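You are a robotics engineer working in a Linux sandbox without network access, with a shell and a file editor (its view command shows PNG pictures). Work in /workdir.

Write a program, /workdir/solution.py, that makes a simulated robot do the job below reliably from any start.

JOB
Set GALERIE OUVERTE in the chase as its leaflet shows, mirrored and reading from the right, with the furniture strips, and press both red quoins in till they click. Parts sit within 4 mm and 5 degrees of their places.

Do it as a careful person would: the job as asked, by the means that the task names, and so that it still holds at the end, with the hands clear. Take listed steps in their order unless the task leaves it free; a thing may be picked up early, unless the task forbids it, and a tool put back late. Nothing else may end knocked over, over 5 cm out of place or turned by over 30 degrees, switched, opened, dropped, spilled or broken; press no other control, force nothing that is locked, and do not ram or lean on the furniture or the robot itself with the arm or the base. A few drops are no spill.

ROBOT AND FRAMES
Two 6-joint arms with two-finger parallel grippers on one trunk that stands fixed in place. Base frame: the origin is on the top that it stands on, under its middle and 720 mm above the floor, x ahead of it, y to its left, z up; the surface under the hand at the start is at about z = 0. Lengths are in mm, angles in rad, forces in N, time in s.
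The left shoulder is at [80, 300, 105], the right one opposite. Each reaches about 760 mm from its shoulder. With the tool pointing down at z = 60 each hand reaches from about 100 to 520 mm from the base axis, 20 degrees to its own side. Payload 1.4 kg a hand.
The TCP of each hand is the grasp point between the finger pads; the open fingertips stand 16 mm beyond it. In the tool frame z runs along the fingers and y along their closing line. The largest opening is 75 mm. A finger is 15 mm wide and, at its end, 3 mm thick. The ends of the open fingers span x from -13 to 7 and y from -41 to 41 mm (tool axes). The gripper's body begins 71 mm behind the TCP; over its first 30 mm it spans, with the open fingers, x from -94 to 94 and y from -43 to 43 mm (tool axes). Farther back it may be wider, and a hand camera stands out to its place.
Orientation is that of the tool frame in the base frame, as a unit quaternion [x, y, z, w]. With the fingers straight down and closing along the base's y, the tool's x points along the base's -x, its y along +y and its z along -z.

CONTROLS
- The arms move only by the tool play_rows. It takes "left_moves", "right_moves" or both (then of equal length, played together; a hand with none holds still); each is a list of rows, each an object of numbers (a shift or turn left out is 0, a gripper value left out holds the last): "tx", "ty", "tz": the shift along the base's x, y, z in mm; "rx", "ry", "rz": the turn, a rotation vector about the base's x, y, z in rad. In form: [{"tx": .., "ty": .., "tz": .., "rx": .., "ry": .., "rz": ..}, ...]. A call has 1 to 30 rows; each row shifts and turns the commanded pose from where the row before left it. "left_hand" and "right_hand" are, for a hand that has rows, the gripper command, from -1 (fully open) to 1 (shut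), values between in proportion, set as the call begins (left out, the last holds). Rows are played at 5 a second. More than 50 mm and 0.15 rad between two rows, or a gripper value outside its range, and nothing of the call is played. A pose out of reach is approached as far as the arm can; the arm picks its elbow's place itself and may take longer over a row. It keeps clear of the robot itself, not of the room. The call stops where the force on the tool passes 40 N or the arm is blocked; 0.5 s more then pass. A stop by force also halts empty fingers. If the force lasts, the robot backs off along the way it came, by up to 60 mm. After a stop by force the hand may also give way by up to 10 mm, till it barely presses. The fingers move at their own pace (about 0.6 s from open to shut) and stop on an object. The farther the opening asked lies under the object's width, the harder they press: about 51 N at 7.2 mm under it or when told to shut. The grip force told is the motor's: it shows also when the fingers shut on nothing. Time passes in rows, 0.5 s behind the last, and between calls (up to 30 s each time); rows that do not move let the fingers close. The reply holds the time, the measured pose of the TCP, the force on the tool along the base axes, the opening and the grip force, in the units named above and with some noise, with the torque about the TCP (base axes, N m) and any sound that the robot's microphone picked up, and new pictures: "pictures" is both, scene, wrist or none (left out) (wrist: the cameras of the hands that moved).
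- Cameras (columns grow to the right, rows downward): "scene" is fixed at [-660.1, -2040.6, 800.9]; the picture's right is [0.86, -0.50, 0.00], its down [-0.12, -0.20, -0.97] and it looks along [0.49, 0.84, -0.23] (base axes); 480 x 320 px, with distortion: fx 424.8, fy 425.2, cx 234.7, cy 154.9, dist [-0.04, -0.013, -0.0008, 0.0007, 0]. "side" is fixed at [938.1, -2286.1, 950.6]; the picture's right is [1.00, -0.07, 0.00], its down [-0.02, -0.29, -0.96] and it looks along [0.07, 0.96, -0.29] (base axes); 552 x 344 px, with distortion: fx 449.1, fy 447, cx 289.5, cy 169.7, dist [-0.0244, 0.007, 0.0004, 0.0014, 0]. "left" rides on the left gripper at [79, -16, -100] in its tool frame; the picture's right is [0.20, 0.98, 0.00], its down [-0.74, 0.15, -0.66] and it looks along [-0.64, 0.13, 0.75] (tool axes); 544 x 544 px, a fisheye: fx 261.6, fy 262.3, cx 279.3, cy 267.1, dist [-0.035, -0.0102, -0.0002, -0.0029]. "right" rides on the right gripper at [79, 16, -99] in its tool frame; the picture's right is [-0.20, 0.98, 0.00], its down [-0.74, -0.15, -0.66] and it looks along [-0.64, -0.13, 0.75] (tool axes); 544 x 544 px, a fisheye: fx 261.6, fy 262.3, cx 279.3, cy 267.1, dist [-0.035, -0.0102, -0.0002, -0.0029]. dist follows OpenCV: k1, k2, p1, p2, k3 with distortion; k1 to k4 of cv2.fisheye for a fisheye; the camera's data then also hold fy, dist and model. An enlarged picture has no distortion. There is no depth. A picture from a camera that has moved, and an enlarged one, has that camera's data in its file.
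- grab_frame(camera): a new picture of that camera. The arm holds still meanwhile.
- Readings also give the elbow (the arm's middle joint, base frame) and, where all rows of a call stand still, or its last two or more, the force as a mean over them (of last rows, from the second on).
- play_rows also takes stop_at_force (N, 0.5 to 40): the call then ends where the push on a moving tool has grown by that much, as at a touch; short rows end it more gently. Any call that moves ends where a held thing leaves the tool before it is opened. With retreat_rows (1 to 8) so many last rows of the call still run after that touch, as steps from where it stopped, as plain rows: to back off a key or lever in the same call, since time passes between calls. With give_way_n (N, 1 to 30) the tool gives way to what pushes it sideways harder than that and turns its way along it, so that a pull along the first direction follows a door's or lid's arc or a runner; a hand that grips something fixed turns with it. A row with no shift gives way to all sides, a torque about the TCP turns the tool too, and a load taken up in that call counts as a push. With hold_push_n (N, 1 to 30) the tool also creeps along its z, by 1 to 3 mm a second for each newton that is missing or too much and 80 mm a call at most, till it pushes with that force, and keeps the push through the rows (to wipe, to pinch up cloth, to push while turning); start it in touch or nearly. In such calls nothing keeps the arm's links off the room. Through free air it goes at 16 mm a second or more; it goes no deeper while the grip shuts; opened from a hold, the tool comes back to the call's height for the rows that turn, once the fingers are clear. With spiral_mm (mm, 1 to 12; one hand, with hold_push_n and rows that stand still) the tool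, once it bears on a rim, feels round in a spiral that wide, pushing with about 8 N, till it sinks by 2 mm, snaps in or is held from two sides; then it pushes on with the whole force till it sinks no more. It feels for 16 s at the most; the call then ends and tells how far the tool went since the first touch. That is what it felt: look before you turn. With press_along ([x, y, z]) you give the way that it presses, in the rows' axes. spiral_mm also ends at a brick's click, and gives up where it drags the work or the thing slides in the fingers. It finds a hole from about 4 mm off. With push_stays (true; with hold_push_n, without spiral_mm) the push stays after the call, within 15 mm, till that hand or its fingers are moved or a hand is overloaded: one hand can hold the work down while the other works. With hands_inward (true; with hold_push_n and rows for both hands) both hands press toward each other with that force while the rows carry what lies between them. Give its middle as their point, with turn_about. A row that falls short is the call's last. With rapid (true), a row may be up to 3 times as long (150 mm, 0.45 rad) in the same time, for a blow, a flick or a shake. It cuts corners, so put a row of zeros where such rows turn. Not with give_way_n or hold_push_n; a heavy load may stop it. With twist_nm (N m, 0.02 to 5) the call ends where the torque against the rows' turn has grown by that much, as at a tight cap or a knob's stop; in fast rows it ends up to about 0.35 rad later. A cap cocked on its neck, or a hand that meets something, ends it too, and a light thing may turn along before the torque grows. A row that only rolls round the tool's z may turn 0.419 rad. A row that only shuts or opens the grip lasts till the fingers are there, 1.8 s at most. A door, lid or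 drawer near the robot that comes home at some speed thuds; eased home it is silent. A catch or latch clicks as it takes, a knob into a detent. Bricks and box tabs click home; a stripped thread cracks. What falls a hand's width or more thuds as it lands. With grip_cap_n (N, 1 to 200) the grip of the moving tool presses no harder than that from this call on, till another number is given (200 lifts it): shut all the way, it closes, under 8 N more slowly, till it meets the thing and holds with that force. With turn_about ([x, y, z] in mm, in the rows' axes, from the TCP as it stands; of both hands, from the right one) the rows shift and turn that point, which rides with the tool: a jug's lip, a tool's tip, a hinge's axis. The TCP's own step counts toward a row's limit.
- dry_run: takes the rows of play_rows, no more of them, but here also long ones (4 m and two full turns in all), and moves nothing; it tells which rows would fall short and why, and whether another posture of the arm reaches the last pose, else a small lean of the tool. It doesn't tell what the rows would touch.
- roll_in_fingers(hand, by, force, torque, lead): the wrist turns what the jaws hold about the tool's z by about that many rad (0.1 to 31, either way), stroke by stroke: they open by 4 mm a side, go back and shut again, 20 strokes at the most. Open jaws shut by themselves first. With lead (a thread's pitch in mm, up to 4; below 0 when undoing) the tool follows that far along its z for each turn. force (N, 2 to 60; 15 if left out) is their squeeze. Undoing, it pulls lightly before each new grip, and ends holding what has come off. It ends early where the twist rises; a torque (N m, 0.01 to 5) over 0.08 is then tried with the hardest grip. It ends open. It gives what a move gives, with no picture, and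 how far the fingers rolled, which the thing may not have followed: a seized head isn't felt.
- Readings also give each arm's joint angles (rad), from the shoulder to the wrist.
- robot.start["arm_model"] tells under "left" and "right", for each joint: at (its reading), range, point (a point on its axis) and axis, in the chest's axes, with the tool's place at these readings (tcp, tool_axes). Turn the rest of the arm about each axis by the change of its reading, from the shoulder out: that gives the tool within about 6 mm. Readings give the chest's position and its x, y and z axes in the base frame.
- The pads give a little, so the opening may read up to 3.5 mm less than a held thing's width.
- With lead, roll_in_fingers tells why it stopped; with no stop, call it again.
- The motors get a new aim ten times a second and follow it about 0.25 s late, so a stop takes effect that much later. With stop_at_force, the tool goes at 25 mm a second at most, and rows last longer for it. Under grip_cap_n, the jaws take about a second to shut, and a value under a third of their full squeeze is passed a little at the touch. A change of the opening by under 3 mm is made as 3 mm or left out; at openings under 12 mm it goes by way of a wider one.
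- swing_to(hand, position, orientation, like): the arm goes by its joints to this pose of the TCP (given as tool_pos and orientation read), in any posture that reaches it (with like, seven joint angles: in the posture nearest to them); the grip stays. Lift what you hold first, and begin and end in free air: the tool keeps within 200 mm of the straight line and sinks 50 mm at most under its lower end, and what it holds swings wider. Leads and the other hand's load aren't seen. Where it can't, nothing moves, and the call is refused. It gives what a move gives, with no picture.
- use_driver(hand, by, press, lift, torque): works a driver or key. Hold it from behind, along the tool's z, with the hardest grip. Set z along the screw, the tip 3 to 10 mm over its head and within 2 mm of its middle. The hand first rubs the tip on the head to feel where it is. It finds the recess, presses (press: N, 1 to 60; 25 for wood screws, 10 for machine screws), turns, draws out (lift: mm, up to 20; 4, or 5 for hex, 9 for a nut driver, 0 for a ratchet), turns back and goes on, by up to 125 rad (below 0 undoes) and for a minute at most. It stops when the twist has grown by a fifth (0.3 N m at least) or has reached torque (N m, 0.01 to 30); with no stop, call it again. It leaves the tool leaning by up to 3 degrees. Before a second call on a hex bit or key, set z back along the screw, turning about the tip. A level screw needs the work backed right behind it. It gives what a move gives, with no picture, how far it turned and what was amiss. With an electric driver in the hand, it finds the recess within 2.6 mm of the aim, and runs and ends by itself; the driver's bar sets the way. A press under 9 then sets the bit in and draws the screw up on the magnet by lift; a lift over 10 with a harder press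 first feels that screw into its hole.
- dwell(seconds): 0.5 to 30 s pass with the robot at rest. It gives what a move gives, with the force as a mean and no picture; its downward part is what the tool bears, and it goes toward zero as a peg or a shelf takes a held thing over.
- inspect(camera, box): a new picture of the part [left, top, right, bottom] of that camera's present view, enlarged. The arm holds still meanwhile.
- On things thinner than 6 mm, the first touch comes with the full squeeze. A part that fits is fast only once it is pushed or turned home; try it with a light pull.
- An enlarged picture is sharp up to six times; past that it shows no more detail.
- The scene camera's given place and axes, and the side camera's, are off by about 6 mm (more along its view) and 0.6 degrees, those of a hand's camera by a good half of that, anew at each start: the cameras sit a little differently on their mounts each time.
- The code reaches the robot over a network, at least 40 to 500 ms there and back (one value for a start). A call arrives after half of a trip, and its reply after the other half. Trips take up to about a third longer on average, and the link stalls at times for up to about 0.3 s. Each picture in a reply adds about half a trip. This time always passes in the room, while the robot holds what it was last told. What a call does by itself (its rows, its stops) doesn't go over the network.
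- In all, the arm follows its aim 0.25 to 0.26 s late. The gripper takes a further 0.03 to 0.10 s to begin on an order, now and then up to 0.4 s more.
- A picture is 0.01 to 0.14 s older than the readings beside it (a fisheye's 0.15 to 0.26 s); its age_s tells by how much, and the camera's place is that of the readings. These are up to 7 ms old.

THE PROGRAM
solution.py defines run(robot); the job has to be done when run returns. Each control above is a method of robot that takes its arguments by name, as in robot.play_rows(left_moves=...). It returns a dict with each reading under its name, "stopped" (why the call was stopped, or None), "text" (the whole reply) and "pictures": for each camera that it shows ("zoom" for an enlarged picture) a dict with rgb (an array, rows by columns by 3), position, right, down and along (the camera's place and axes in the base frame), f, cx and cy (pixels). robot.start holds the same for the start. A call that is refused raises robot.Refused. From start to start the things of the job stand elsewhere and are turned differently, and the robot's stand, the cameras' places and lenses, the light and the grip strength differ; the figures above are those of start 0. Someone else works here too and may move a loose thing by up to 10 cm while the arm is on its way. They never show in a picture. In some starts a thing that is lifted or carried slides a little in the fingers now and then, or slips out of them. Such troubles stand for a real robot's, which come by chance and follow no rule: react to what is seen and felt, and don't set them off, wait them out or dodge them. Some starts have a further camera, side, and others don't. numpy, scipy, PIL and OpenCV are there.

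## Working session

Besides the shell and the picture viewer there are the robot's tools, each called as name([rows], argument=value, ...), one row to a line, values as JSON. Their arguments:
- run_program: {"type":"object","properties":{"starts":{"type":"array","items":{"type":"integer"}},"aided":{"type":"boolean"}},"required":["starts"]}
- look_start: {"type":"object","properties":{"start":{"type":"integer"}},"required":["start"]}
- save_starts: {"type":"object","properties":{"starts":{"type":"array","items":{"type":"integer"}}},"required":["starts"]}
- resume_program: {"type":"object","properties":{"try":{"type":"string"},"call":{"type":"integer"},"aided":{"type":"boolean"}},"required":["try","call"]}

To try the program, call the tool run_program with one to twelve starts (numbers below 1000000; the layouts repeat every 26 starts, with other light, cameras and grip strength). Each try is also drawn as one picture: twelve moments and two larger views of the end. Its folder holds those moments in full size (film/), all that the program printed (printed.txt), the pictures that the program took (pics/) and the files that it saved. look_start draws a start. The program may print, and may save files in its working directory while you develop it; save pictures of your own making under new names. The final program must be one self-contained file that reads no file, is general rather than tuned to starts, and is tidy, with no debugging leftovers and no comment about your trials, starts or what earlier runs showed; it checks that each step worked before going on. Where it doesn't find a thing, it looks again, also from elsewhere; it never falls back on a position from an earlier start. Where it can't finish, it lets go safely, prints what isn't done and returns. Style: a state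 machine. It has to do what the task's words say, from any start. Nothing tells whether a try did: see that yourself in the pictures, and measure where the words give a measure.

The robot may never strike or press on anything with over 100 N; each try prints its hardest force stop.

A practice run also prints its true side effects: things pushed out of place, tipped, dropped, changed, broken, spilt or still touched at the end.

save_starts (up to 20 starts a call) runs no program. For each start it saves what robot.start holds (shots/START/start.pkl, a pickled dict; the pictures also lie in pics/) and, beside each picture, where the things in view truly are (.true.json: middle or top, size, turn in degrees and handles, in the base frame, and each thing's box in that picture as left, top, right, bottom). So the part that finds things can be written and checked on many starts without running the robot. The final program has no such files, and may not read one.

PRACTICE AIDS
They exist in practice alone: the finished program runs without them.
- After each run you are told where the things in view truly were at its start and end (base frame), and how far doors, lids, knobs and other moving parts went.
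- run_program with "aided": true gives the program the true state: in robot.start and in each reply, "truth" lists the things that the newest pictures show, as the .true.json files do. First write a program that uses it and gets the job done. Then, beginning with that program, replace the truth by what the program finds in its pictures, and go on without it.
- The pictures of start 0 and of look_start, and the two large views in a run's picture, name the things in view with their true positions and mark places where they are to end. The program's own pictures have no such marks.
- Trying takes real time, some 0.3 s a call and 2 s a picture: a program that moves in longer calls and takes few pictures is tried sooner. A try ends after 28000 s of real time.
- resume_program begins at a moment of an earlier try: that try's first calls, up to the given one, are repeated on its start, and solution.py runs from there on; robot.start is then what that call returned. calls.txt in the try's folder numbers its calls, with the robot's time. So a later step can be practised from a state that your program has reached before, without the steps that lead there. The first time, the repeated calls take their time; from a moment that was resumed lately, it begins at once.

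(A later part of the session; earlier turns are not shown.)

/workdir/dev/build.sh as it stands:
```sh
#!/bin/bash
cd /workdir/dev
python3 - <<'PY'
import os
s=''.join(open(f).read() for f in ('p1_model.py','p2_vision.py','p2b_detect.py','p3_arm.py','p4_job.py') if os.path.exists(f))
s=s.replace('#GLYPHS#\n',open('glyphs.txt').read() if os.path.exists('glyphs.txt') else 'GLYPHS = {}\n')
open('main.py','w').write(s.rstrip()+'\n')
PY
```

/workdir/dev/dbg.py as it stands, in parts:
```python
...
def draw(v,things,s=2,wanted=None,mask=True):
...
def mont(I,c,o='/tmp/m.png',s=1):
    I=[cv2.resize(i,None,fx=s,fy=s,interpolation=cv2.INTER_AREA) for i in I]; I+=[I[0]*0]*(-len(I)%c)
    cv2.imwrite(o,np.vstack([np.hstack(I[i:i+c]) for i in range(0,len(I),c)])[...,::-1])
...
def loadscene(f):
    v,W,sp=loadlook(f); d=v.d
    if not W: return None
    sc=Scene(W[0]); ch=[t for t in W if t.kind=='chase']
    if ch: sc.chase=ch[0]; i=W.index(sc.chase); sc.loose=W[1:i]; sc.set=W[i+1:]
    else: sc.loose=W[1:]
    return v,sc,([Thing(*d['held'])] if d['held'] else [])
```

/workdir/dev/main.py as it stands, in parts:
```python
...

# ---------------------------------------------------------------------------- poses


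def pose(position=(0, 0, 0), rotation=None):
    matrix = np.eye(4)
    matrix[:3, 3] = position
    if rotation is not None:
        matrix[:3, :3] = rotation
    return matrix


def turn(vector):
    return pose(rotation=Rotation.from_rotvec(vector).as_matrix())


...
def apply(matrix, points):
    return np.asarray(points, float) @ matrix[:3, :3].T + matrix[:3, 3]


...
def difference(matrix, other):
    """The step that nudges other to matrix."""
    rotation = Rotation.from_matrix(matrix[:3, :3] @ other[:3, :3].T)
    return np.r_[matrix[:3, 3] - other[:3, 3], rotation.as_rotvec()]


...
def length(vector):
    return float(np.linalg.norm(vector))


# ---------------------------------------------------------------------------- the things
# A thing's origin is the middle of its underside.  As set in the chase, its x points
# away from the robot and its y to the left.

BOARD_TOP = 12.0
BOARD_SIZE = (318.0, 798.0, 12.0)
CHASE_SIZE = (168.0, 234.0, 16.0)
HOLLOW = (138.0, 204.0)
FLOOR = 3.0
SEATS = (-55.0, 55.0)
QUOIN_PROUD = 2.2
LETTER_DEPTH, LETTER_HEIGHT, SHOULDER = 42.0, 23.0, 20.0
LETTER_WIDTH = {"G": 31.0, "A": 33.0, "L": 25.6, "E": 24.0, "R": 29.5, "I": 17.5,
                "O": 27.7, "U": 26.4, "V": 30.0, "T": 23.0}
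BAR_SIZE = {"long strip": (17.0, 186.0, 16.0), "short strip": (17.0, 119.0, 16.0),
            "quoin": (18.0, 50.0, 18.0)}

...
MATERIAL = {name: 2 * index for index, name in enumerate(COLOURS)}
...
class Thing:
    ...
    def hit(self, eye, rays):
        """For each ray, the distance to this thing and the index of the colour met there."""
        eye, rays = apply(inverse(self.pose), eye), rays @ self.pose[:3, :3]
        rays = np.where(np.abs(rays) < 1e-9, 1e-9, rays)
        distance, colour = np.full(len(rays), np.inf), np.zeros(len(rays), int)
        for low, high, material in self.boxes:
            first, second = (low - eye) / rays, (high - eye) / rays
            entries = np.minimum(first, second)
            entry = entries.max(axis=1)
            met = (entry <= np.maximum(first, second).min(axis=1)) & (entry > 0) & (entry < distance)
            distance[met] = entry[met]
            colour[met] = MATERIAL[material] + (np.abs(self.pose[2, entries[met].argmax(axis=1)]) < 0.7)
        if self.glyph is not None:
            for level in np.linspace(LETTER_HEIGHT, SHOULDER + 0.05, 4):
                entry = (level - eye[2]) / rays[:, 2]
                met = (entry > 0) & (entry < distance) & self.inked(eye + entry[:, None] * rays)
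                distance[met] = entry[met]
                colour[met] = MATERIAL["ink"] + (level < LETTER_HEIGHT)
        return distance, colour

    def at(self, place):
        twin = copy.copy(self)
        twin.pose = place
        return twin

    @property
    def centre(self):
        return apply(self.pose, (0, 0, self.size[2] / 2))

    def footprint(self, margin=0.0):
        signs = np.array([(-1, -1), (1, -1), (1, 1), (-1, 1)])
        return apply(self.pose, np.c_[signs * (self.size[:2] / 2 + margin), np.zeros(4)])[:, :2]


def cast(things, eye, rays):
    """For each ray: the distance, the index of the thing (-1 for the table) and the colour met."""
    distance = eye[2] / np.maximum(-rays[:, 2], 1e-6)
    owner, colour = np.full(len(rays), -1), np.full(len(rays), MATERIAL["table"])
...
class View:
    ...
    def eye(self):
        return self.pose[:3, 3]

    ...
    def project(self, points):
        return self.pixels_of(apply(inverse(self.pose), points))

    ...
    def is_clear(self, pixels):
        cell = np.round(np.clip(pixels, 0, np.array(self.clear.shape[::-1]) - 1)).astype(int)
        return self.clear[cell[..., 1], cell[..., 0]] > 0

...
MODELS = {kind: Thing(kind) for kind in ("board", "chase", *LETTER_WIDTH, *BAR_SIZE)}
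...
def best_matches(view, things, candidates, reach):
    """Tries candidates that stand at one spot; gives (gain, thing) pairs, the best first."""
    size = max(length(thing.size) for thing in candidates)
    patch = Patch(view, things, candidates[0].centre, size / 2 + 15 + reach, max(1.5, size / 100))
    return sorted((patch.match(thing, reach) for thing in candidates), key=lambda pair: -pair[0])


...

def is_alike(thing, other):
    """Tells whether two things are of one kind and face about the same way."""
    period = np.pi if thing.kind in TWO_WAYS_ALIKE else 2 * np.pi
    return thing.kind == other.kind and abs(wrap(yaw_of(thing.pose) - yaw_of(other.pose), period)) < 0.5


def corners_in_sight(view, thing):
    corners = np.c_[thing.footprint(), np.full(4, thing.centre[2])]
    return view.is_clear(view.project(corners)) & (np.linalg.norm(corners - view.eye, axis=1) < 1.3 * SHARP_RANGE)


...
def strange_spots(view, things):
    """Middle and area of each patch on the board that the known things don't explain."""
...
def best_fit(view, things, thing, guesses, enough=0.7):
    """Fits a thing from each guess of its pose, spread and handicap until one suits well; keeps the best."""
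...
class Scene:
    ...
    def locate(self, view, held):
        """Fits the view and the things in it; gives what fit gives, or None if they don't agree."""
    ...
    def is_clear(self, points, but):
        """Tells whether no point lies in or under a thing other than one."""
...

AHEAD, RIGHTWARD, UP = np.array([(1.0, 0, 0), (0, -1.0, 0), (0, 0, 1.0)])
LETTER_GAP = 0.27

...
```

View /tmp/m.png

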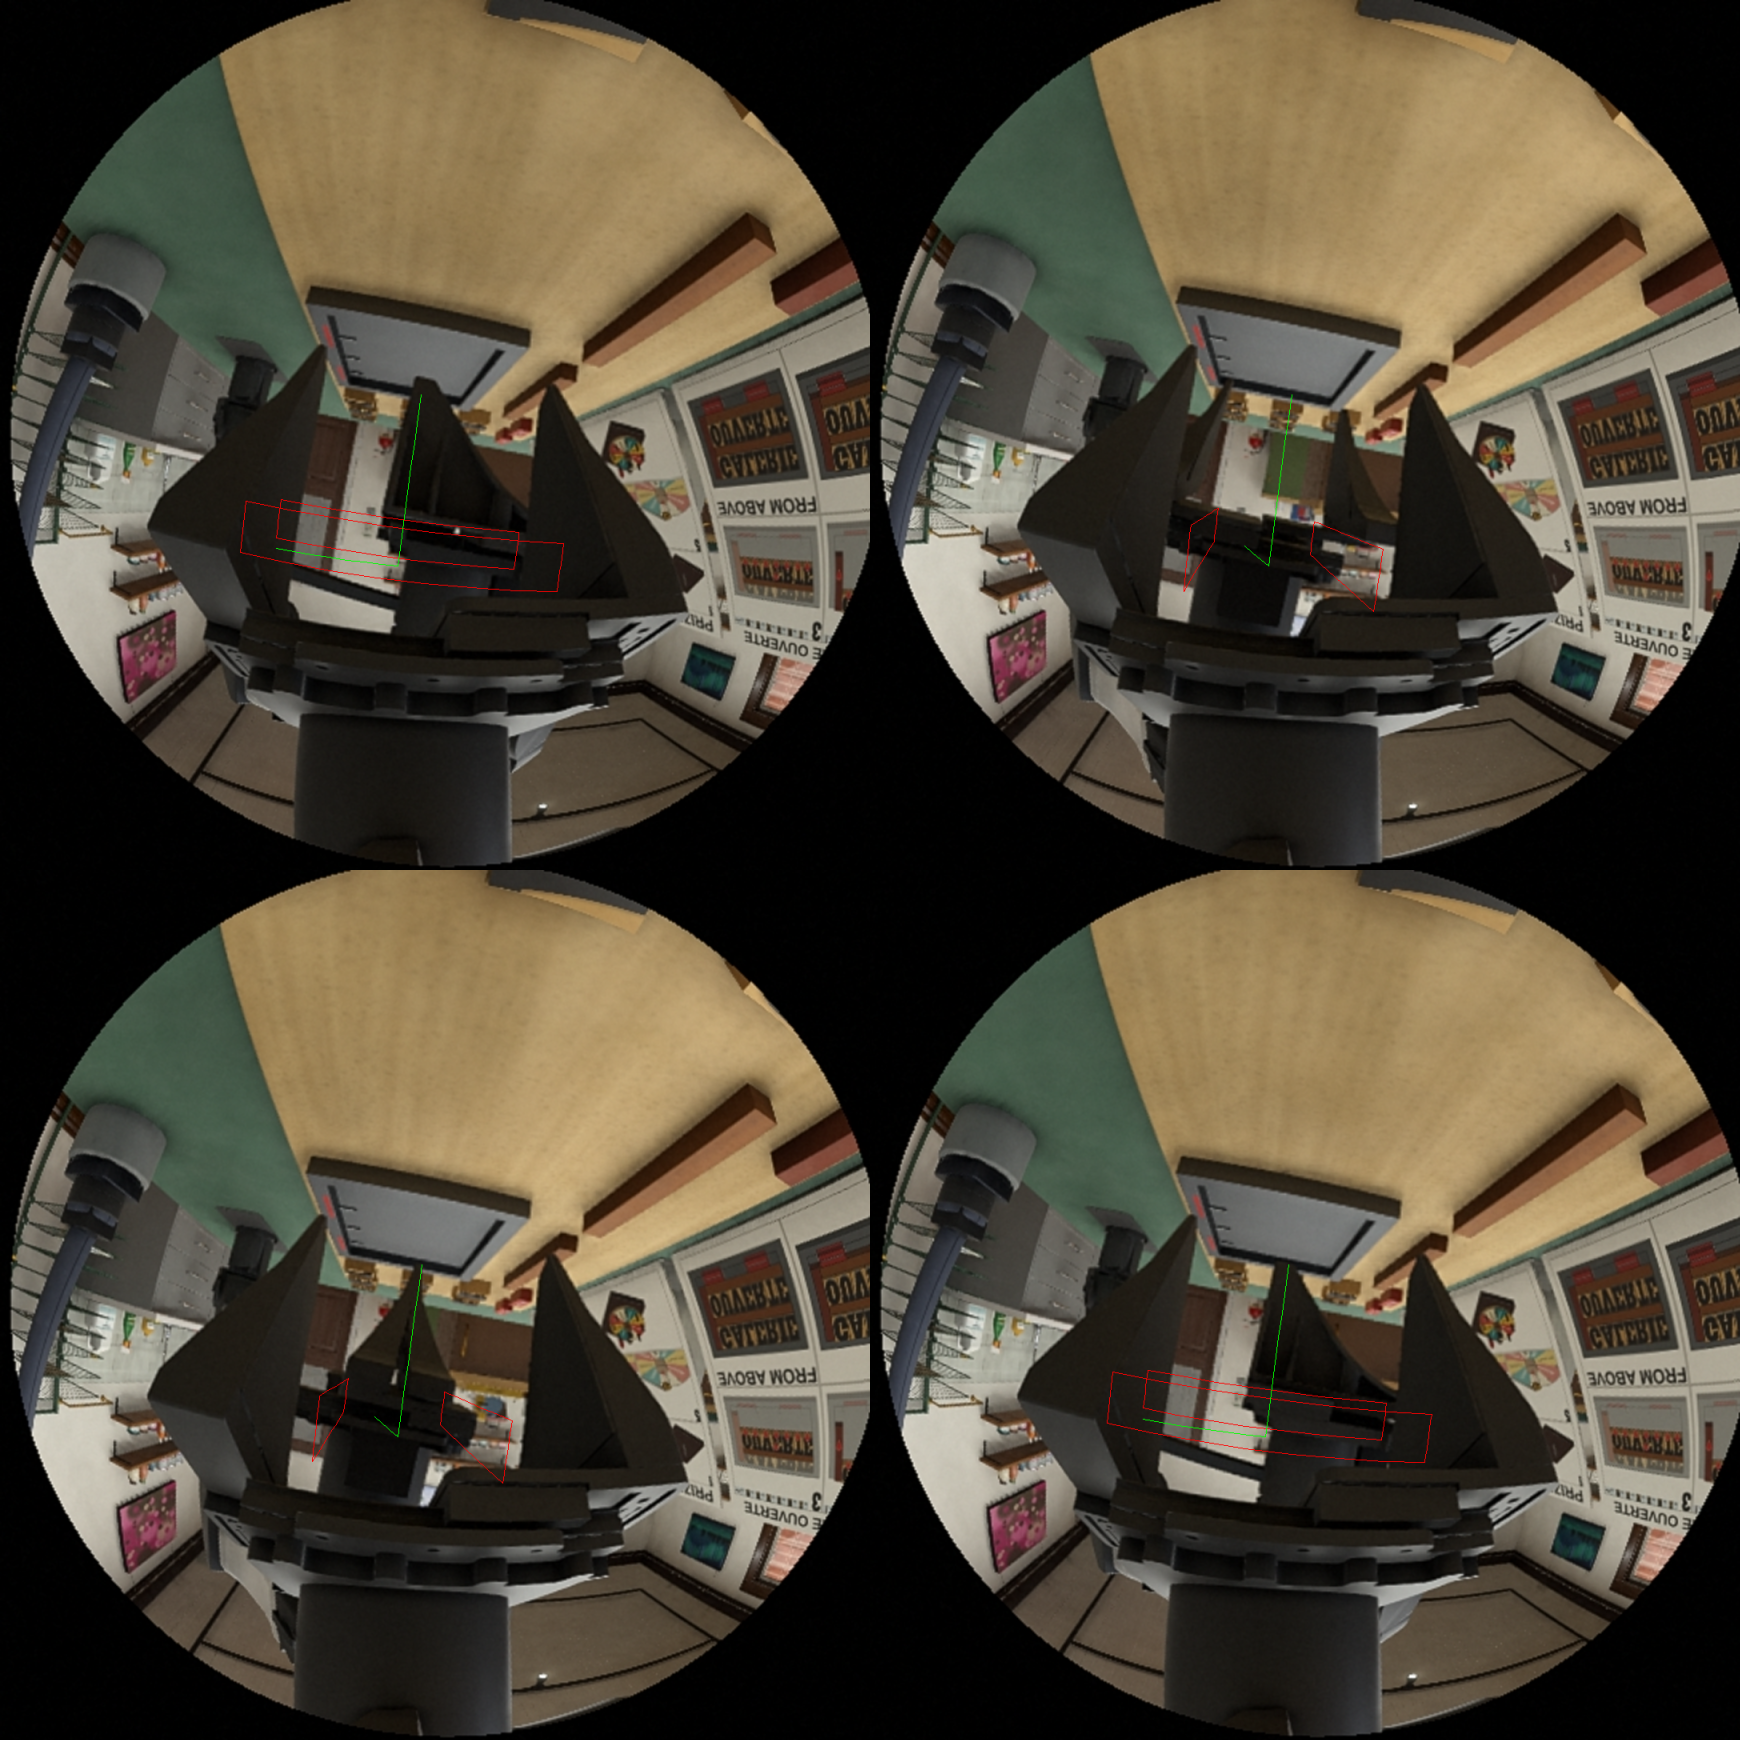

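```bash
cd /workdir/dev; cp main.py main_v5.py; mkdir -p v5; cp p*.py v5/
cat > sub.py <<'E'
def sub(f,*pairs):
    s=open(f).read()
    for a,b in pairs:
        assert s.count(a)==1,(f,a,s.count(a))
        s=s.replace(a,b)
    open(f,'w').write(s)
E
python3 - <<'E'
from sub import sub
sub('p1_model.py',
('''# ---------------------------------------------------------------------------- poses

''','''# ---------------------------------------------------------------------------- poses

AHEAD, RIGHTWARD, UP = np.array([(1.0, 0, 0), (0, -1.0, 0), (0, 0, 1.0)])

'''),
('''    return float(np.linalg.norm(vector))
''','''    return float(np.linalg.norm(vector))


def raising(direction):
    """The least turn that makes a direction point up."""
    axis = np.cross(direction, UP)
    angle = np.arctan2(length(axis), direction[2])
    return turn(angle * (axis / length(axis) if length(axis) > 1e-9 else AHEAD))


def tilt_of(matrix):
    return np.arccos(np.clip(matrix[2, 2], -1, 1))


def laid_flat(matrix):
    """The nearest attitude in which a box lies on one of its faces."""
    axis = np.abs(matrix[2, :3]).argmax()
    return raising(matrix[:3, axis] * np.sign(matrix[2, axis])) @ pose(rotation=matrix[:3, :3])
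'''),
('''                colour[met] = MATERIAL["ink"] + (level < LETTER_HEIGHT)
''','''                colour[met] = MATERIAL["ink"] + (level < LETTER_HEIGHT or self.pose[2, 2] < 0.7)
'''),
('''    def footprint(self, margin=0.0):
        signs = np.array([(-1, -1), (1, -1), (1, 1), (-1, 1)])
        return apply(self.pose, np.c_[signs * (self.size[:2] / 2 + margin), np.zeros(4)])[:, :2]
''','''    @property
    def foot(self):
        """The point under the thing's middle that is level with its lowest corner."""
        return self.centre - UP * (np.abs(self.pose[2, :3]) @ self.size / 2)

    def stood(self, attitude, foot):
        return self.at(pose(foot - self.at(attitude).foot) @ attitude)

    def corners(self, margin=0.0):
        signs = np.array(list(itertools.product((-1, 1), repeat=3)))
        return self.centre + (signs * (self.size / 2 + margin)) @ self.pose[:3, :3].T
'''))
s=open('p2b_detect.py').read().replace('.footprint(','.corners('); open('p2b_detect.py','w').write(s)
s=open('p4_job.py').read().replace('.footprint(','.corners(').replace('AHEAD, RIGHTWARD, UP = np.array([(1.0, 0, 0), (0, -1.0, 0), (0, 0, 1.0)])\n',''); open('p4_job.py','w').write(s)
sub('p2b_detect.py',
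('''    corners = np.c_[thing.corners(), np.full(4, thing.centre[2])]
''','''    corners = thing.corners().reshape(4, 2, 3).mean(axis=1)
'''),
('''def is_alike(thing, other):''','''def search_fallen(view, things, kind, centre, reach):
    """The few poses, of any attitude, in which a part near centre best explains the picture."""
    if "strip" in kind:
        ups, yaws = [(0, slope, 1) for slope in np.arange(-0.45, 0.5, 0.15)], np.arange(24) * np.pi / 24
    else:
        ups = [up for up in itertools.product(range(-2, 3), repeat=3) if np.abs(up).max() == 2]
        yaws = np.arange(16) * np.pi / 8
    model = MODELS[kind]

    def posed(attitude, middle):
        return model.at(pose(middle - model.at(attitude).centre) @ attitude)
    candidates = [posed(turn(yaw * UP) @ raising(up), centre) for up in ups for yaw in yaws]
    results = []
    for gain, thing in best_matches(view, things, candidates, reach):
        if len(results) == 6:
            break
        if all(length(difference(thing.pose, other.pose)[3:]) > 0.6 for _, other in results):
            for angle in (0.5 * yaws[1], 0.25 * yaws[1], 0.15 * yaws[1]):
                steps = angle * np.r_[[np.zeros(3)], np.eye(3), -np.eye(3)]
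                gain, thing = best_matches(view, things, [posed(turn(step) @ thing.pose, thing.centre)
                                                          for step in steps], 4)[0]
            results.append((gain, thing))
    return results


def is_alike(thing, other):'''))
E
./build.sh; cat > t_fall.py <<'E'
from dbg import *
import re,time
TRUTH={10:('A',(314,-79,32)),11:('G',(288,-268,30)),12:('L',(294,-290,25)),13:('A',(313,-42,32))}
TUMBLING=np.array([5,5,5,.15,.15,.15])
I=[]
for s,(kind,c) in TRUTH.items():
    T=open('../runs/025_start%d/log.txt'%s).read(); T=T[T.rfind('INJECTED'):]; n=0
    for call in map(int,re.findall(r'look c(\d+)',T)):
        v,sc,held=loadscene('../runs/025_start%d/l%03d.pkl'%(s,call)); sc.loose=[p for p in sc.loose if p.kind!=kind]
        if not v.is_clear(v.project(np.array([c])))[0] or length(v.eye-c)>300: continue
        q=sc.locate(v,[]); W=sc.things; n+=1
        if n>5: break
        sp=sorted(strange_spots(v,W),key=lambda x:length((x[0]-c)[:2]))
        if not sp: print(s,call,'no spot'); continue
        spot=sp[0][0]; ray=(spot-v.eye)/length(spot-v.eye); d=cast(W,v.eye,ray[None])[0][0]; cen=v.eye+ray*(d+14/ray[2])
        t0=time.time(); R=search_fallen(v,W,kind,cen,18); t1=time.time(); out=[]
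        for g,t in R:
            f=best_fit(v,W,t,[(t.pose,TUMBLING,0)]); out.append((g*f.share,g,f,t))
        out.sort(key=lambda o:-o[0])
        print(s,call,'d%.0f'%length(v.eye-c),'spot',(cen-c).round(),sp[0][1],'%.1fs %.1fs'%(t1-t0,time.time()-t1))
        for m,g,f,t in out[:3]: print('      %.0f %.0f'%(m,g),np.array(f),(t.centre-c).round(),'up',t.pose[2,:3].round(2),'z',t.pose[:3,2].round(2))
        t=out[0][3]; im=draw(v,W+[t],4,[t],False); u=4*(543-v.project(t.centre[None])[0]).astype(int); im=cv2.copyMakeBorder(im,200,200,200,200,0)
        I.append(im[u[1]:u[1]+400,u[0]:u[0]+400])
mont(I,5)
E
python3 t_fall.py
```

```text
10 186 d227 spot [ 2.  5. -3.] 1764.0 3.6s 0.1s
      14184 14950 [68.33  0.95  0.95] [ 0.  2. -1.] up [ 0.    1.   -0.02] z [-0.5  -0.86 -0.02]
      13763 14316 [71.25  0.96  0.94] [ 0.  1. -1.] up [ 0.01  1.   -0.02] z [-0.51 -0.86 -0.02]
      9947 14364 [69.51  0.69  0.67] [ 0.  2. -1.] up [-0.03 -1.   -0.03] z [-0.52 -0.85 -0.03]
10 192 d202 spot [13.  4. -3.] 1161.0 3.5s 0.1s
      7452 8176 [47.07  0.91  0.9 ] [ 0. -0.  2.] up [-0.12  0.99 -0.04] z [-0.44 -0.9  -0.04]
      5808 7964 [34.09  0.73  0.73] [ 1.  3. -2.] up [ 0.14 -0.99 -0.06] z [-0.39 -0.92 -0.06]
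      5499 7351 [25.4   0.75  0.32] [ 2. 10. -5.] up [-0.25 -0.96  0.14] z [0.37 0.92 0.14]
10 194 d205 spot [ 8.  8. -3.] 2142.0 3.4s 0.1s
      13947 15030 [78.63  0.93  0.86] [-0.  1.  0.] up [-0.02  1.   -0.03] z [-0.49 -0.87 -0.03]
      11135 13373 [65.28  0.83  0.82] [1. 3. 1.] up [ 0.01 -1.    0.02] z [0.51 0.86 0.02]
      11051 13065 [64.36  0.85  0.82] [1. 3. 1.] up [-0.01  1.    0.02] z [0.51 0.86 0.02]
10 201 d212 spot [10.  3. -3.] 1557.0 3.7s 0.1s
      11646 11646 [24.33  1.    1.  ] [ 3. -2. -3.] up [ 1.   -0.04  0.07] z [-0.49 -0.87  0.07]
      11646 11646 [24.35  1.    1.  ] [ 3. -2. -3.] up [-1.    0.04  0.07] z [-0.49 -0.87  0.07]
      11434 12030 [25.23  0.95  0.93] [ 0. -2. -4.] up [ 0.03 -1.    0.04] z [-0.51 -0.86  0.04]
10 203 d204 spot [ 5.  2. -3.] 1926.0 3.5s 0.1s
      14701 15065 [40.49  0.98  0.96] [ 0.  1. -0.] up [-0.02 -1.    0.  ] z [-0.5  -0.86  0.  ]
      14238 15200 [59.72  0.94  0.91] [-0.  1.  0.] up [ 0.01  1.   -0.01] z [-0.5  -0.87 -0.01]
      11306 15031 [100.56   0.75   0.44] [ 1.  2. -0.] up [-0.01  1.   -0.08] z [ 0.5   0.86 -0.08]
11 172 d175 spot [ 3. 10. -4.] 1332.0 3.0s 0.1s
      6507 9490 [94.79  0.69  0.59] [ 0. -0. -1.] up [-0.   -0.65  0.76] z [-0.17  0.63  0.76]
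      4491 7298 [65.    0.62  0.55] [-0.  2. -8.] up [ 0.01 -0.32  0.95] z [-0.07  0.31  0.95]
      3391 6493 [95.75  0.52  0.49] [ 3.  8. -3.] up [0.43 0.02 0.9 ] z [-0.38 -0.19  0.9 ]
11 174 d187 spot [ 5.  4. -4.] 1962.0 3.0s 0.1s
      8294 12321 [102.5    0.67   0.54] [ 0.  0. -0.] up [-0.02 -0.66  0.75] z [-0.15  0.64  0.75]
      7146 10761 [96.75  0.66  0.55] [ 1.  1. -2.] up [ 0.03 -0.66  0.76] z [-0.17  0.63  0.76]
      4507 11107 [103.5    0.41   0.37] [ 0.  0. -0.] up [0.02 0.64 0.77] z [-0.14  0.63  0.77]
11 178 d200 spot [ 0.  6. -4.] 1836.0 3.7s 0.2s
      9412 10742 [78.75  0.88  0.82] [-1. -0. -0.] up [ 0.01 -0.61  0.79] z [-0.16  0.59  0.79]
      8877 9987 [76.5   0.89  0.85] [-2.  2. -2.] up [-0.06 -0.34  0.94] z [-0.02  0.34  0.94]
      7905 8670 [68.    0.91  0.88] [-3. -0. -1.] up [-0.24 -0.52  0.82] z [0.13 0.56 0.82]
11 180 d162 spot [-4. 14. -4.] 342.0 3.7s 0.2s
      2728 6141 [84.    0.44  0.43] [-0.  2. -3.] up [-0.02 -0.65  0.76] z [-0.15  0.63  0.76]
      2233 4038 [35.85  0.55  0.42] [-1. -3. -5.] up [ 0.01 -0.75 -0.66] z [ 0.19 -0.73 -0.66]
      1778 4642 [58.7   0.38  0.29] [ 5.  3. -2.] up [-0.7   0.    0.71] z [-0.23  0.66  0.71]
11 182 d198 spot [-2. 14. -4.] 540.0 3.7s 0.1s
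      4061 7127 [83.11  0.57  0.53] [ 0.  2. -4.] up [-0.01 -0.65  0.76] z [-0.15  0.63  0.76]
      1998 4972 [41.06  0.4   0.31] [-5.  1. -5.] up [ 0.73 -0.06  0.68] z [-0.2   0.7   0.68]
      1993 6381 [95.18  0.31  0.29] [-0.  1. -3.] up [0.07 0.65 0.75] z [-0.1   0.65  0.75]
12 182 d203 spot [ 1. 17.  1.] 747.0 3.4s 0.2s
      3885 5128 [55.57  0.76  0.75] [3. 4. 0.] up [-0.02 -1.    0.01] z [0.1  1.   0.01]
      2899 5185 [79.59  0.56  0.48] [3. 4. 1.] up [ 0.    1.   -0.08] z [ 0.1   0.99 -0.08]
      2886 4906 [37.66  0.59  0.44] [-6.  8.  2.] up [ 0.98  0.06 -0.18] z [-0.02  0.98 -0.18]
12 184 d207 spot [ -1. -15.   1.] 1980.0 3.5s 0.1s
      3894 5763 [49.3   0.68  0.27] [3. 1. 0.] up [ 0.    1.   -0.09] z [ 0.07  0.99 -0.09]
      3832 5746 [49.46  0.67  0.64] [ 3.  2. -1.] up [-0.06  0.18 -0.98] z [-0.07 -0.17 -0.98]
      3104 7074 [109.16   0.44   0.42] [  0. -22.   2.] up [ 0.05 -0.52  0.85] z [ 0.   -0.52  0.85]
12 186 d186 spot [ 6. -7.  1.] 324.0 3.4s 0.1s
      2730 4143 [28.88  0.66  0.66] [2. 2. 1.] up [-0.03  0.16 -0.99] z [-0.05 -0.16 -0.99]
      2365 4209 [31.12  0.56  0.53] [3. 3. 7.] up [0.02 1.   0.06] z [0.08 0.99 0.06]
      1742 3755 [42.9   0.46  0.28] [1. 1. 4.] up [ 0.65 -0.76 -0.  ] z [ 0.26  0.97 -0.  ]
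12 188 d202 spot [ 5. 19.  1.] 666.0 3.5s 0.1s
      3683 5244 [42.05  0.7   0.7 ] [3. 3. 0.] up [ 0.05 -1.    0.03] z [0.06 1.   0.03]
      2049 5514 [66.1   0.37  0.26] [ 4. 10.  5.] up [-0.03  0.99  0.17] z [-0.04  0.98  0.17]
      1803 4320 [30.78  0.42  0.1 ] [1. 9. 1.] up [-1.   -0.06  0.02] z [0.05 1.   0.02]
12 190 d239 spot [ 2. 16.  1.] 828.0 3.4s 0.2s
      6917 7881 [47.61  0.88  0.81] [ 4.  3. -0.] up [ 0.01 -1.   -0.03] z [ 0.09  1.   -0.03]
      4563 5323 [29.75  0.86  0.82] [ 2.  3. -1.] up [-0.12  0.01 -0.99] z [-0.12  0.   -0.99]
      4327 5321 [33.48  0.81  0.75] [ 2.  3. -1.] up [ 0.13 -0.01 -0.99] z [-0.13  0.01 -0.99]
13 172 d238 spot [ 4. -7. -3.] 1575.0 3.7s 0.2s
      16821 18293 [75.13  0.92  0.86] [ 2. -5. -1.] up [-0.01  1.   -0.04] z [ 0.05 -1.   -0.04]
      12408 17354 [73.53  0.71  0.62] [ 2. -4. -2.] up [-0.   -1.   -0.03] z [ 0.05 -1.   -0.03]
      12213 17359 [65.23  0.7   0.31] [ 5. -3. -2.] up [ 0.29  0.95 -0.08] z [-0.27 -0.96 -0.08]
13 178 d211 spot [ 8. -5. -3.] 1260.0 3.9s 0.1s
      12703 12916 [60.54  0.98  0.98] [ 0. -6.  2.] up [-0.03  1.   -0.03] z [ 0.05 -1.   -0.03]
      11382 11812 [61.69  0.96  0.95] [ 0. -6.  2.] up [-0.06  1.   -0.04] z [ 0.07 -1.   -0.04]
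      8593 12224 [57.02  0.7   0.61] [ 2. -2. -3.] up [-0.01 -1.   -0.08] z [ 0.03 -1.   -0.08]
13 180 d211 spot [ 9. -0. -3.] 1917.0 3.7s 0.2s
      15284 17164 [79.84  0.89  0.85] [ 3. -4. -4.] up [ 0.01  1.   -0.02] z [ 0.04 -1.   -0.02]
      13468 14613 [36.36  0.92  0.84] [ 4. -1. -3.] up [ 0.07 -1.    0.02] z [-0.01  1.    0.02]
      11837 14692 [36.23  0.81  0.53] [ 4.  0. -3.] up [-0.06  0.99  0.09] z [-0.01  1.    0.09]
13 187 d210 spot [ 4. -4. -3.] 2295.0 3.9s 0.2s
      14742 18872 [75.04  0.78  0.73] [ 0. -6.  2.] up [-0.01  1.    0.09] z [ 0.02 -1.    0.09]
      14129 18752 [62.73  0.75  0.73] [ 1. -6.  2.] up [-0.   -1.    0.09] z [ 0.03 -1.    0.09]
      13398 18985 [67.05  0.71  0.55] [ 1. -7. -4.] up [-0.   -0.35 -0.94] z [-0.01  0.35 -0.94]
13 189 d215 spot [ 7. -4. -3.] 2187.0 3.8s 0.1s
      13878 15956 [64.49  0.87  0.63] [ 0. -5.  1.] up [0.01 1.   0.03] z [ 0.03 -1.    0.03]
      12266 15320 [63.63  0.8   0.72] [ 1. -5.  1.] up [-0.   -1.    0.04] z [ 0.04 -1.    0.04]
      8601 15048 [76.88  0.57  0.55] [ 2. -5. -2.] up [-0.02  0.99 -0.1 ] z [-0.03  0.99 -0.1 ]
```

View /tmp/m.png

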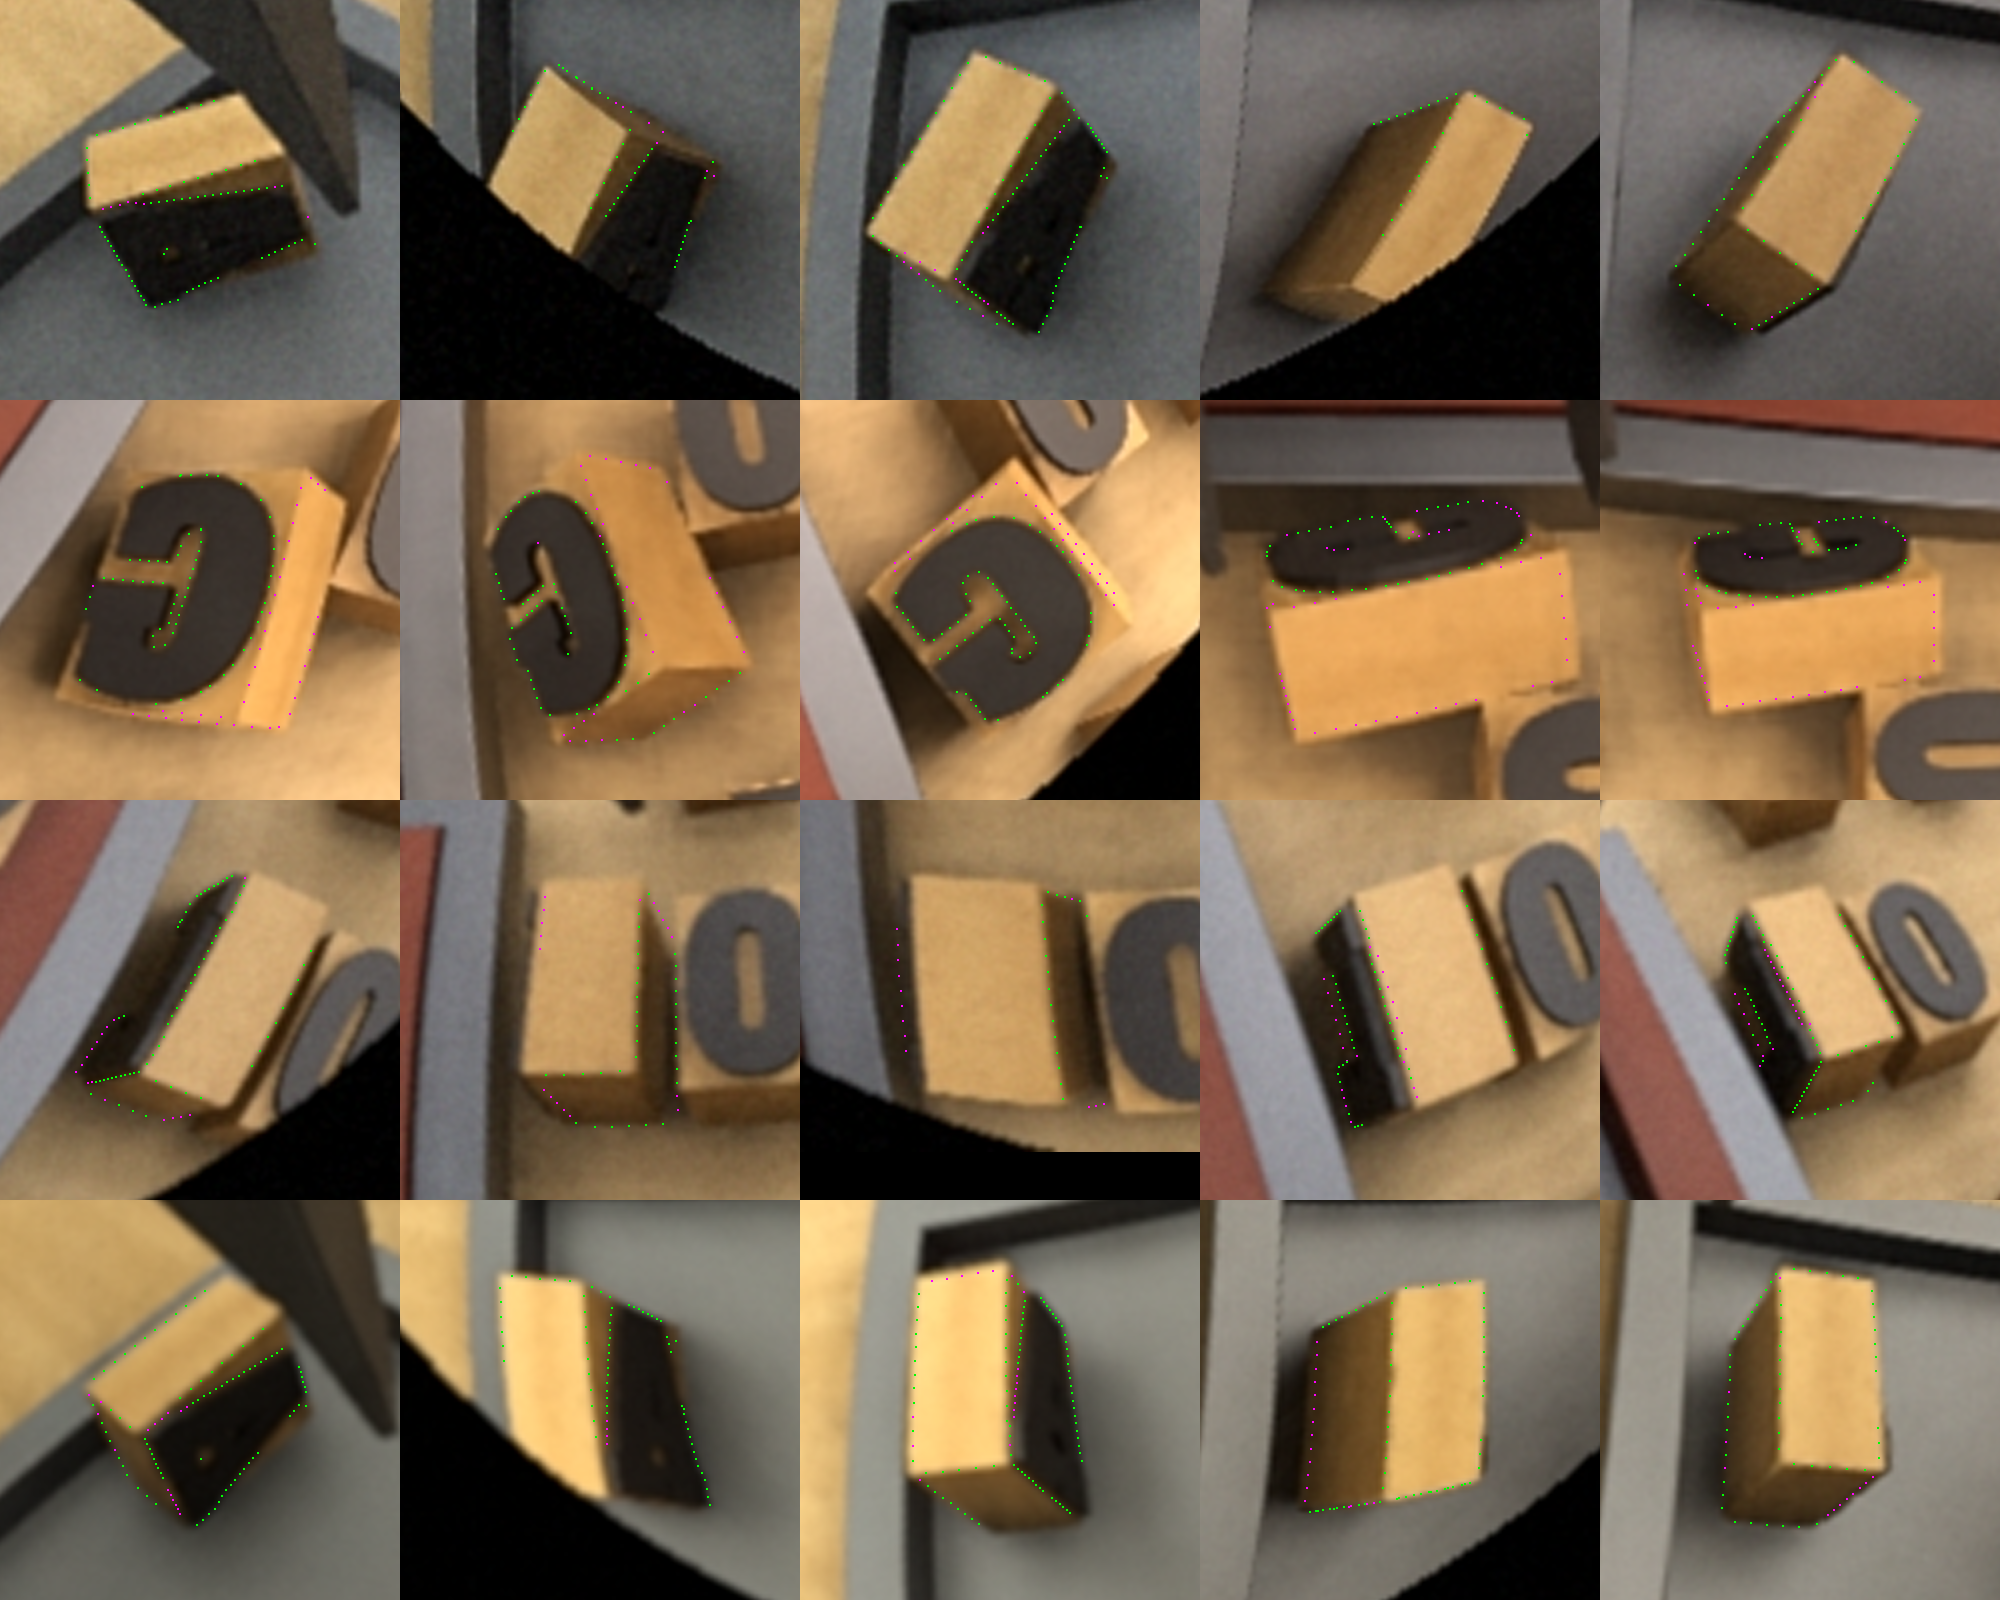

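```bash
cd /workdir && ls dev && wc -l dev/p*.py
```

```text
__pycache__
above.png
build.sh
calib.py
calposes.pkl
calposes2.pkl
dbg.py
dig.sh
exp.py
glyph.pkl
glyph_extract.py
glyph_hand.py
glyphs.txt
harness.py
inj.py
k.py
k2.py
kin.py
lf.py
main.py
main_v1.py
main_v3.py
main_v4.py
main_v5.py
mont.py
p1_model.py
p2_vision.py
p2b_detect.py
p3_arm.py
p4_job.py
stub.py
sub.py
t_18.py
t_19.py
t_b.py
t_b2.py
t_c.py
t_col.py
t_det.py
t_e.py
t_edges.py
t_fall.py
t_fit.py
t_gone.py
t_grip.py
t_id.py
t_id2.py
t_id3.py
t_id3b.py
t_m.py
t_mm.py
t_plan.py
t_share.py
t_st.py
t_survey.py
v5
vis0.py
wrap.py
x1.py
x2.py
x3.py
x4.py
  284 dev/p1_model.py
  239 dev/p2_vision.py
  262 dev/p2b_detect.py
  187 dev/p3_arm.py
  669 dev/p4_job.py
 1641 total
```

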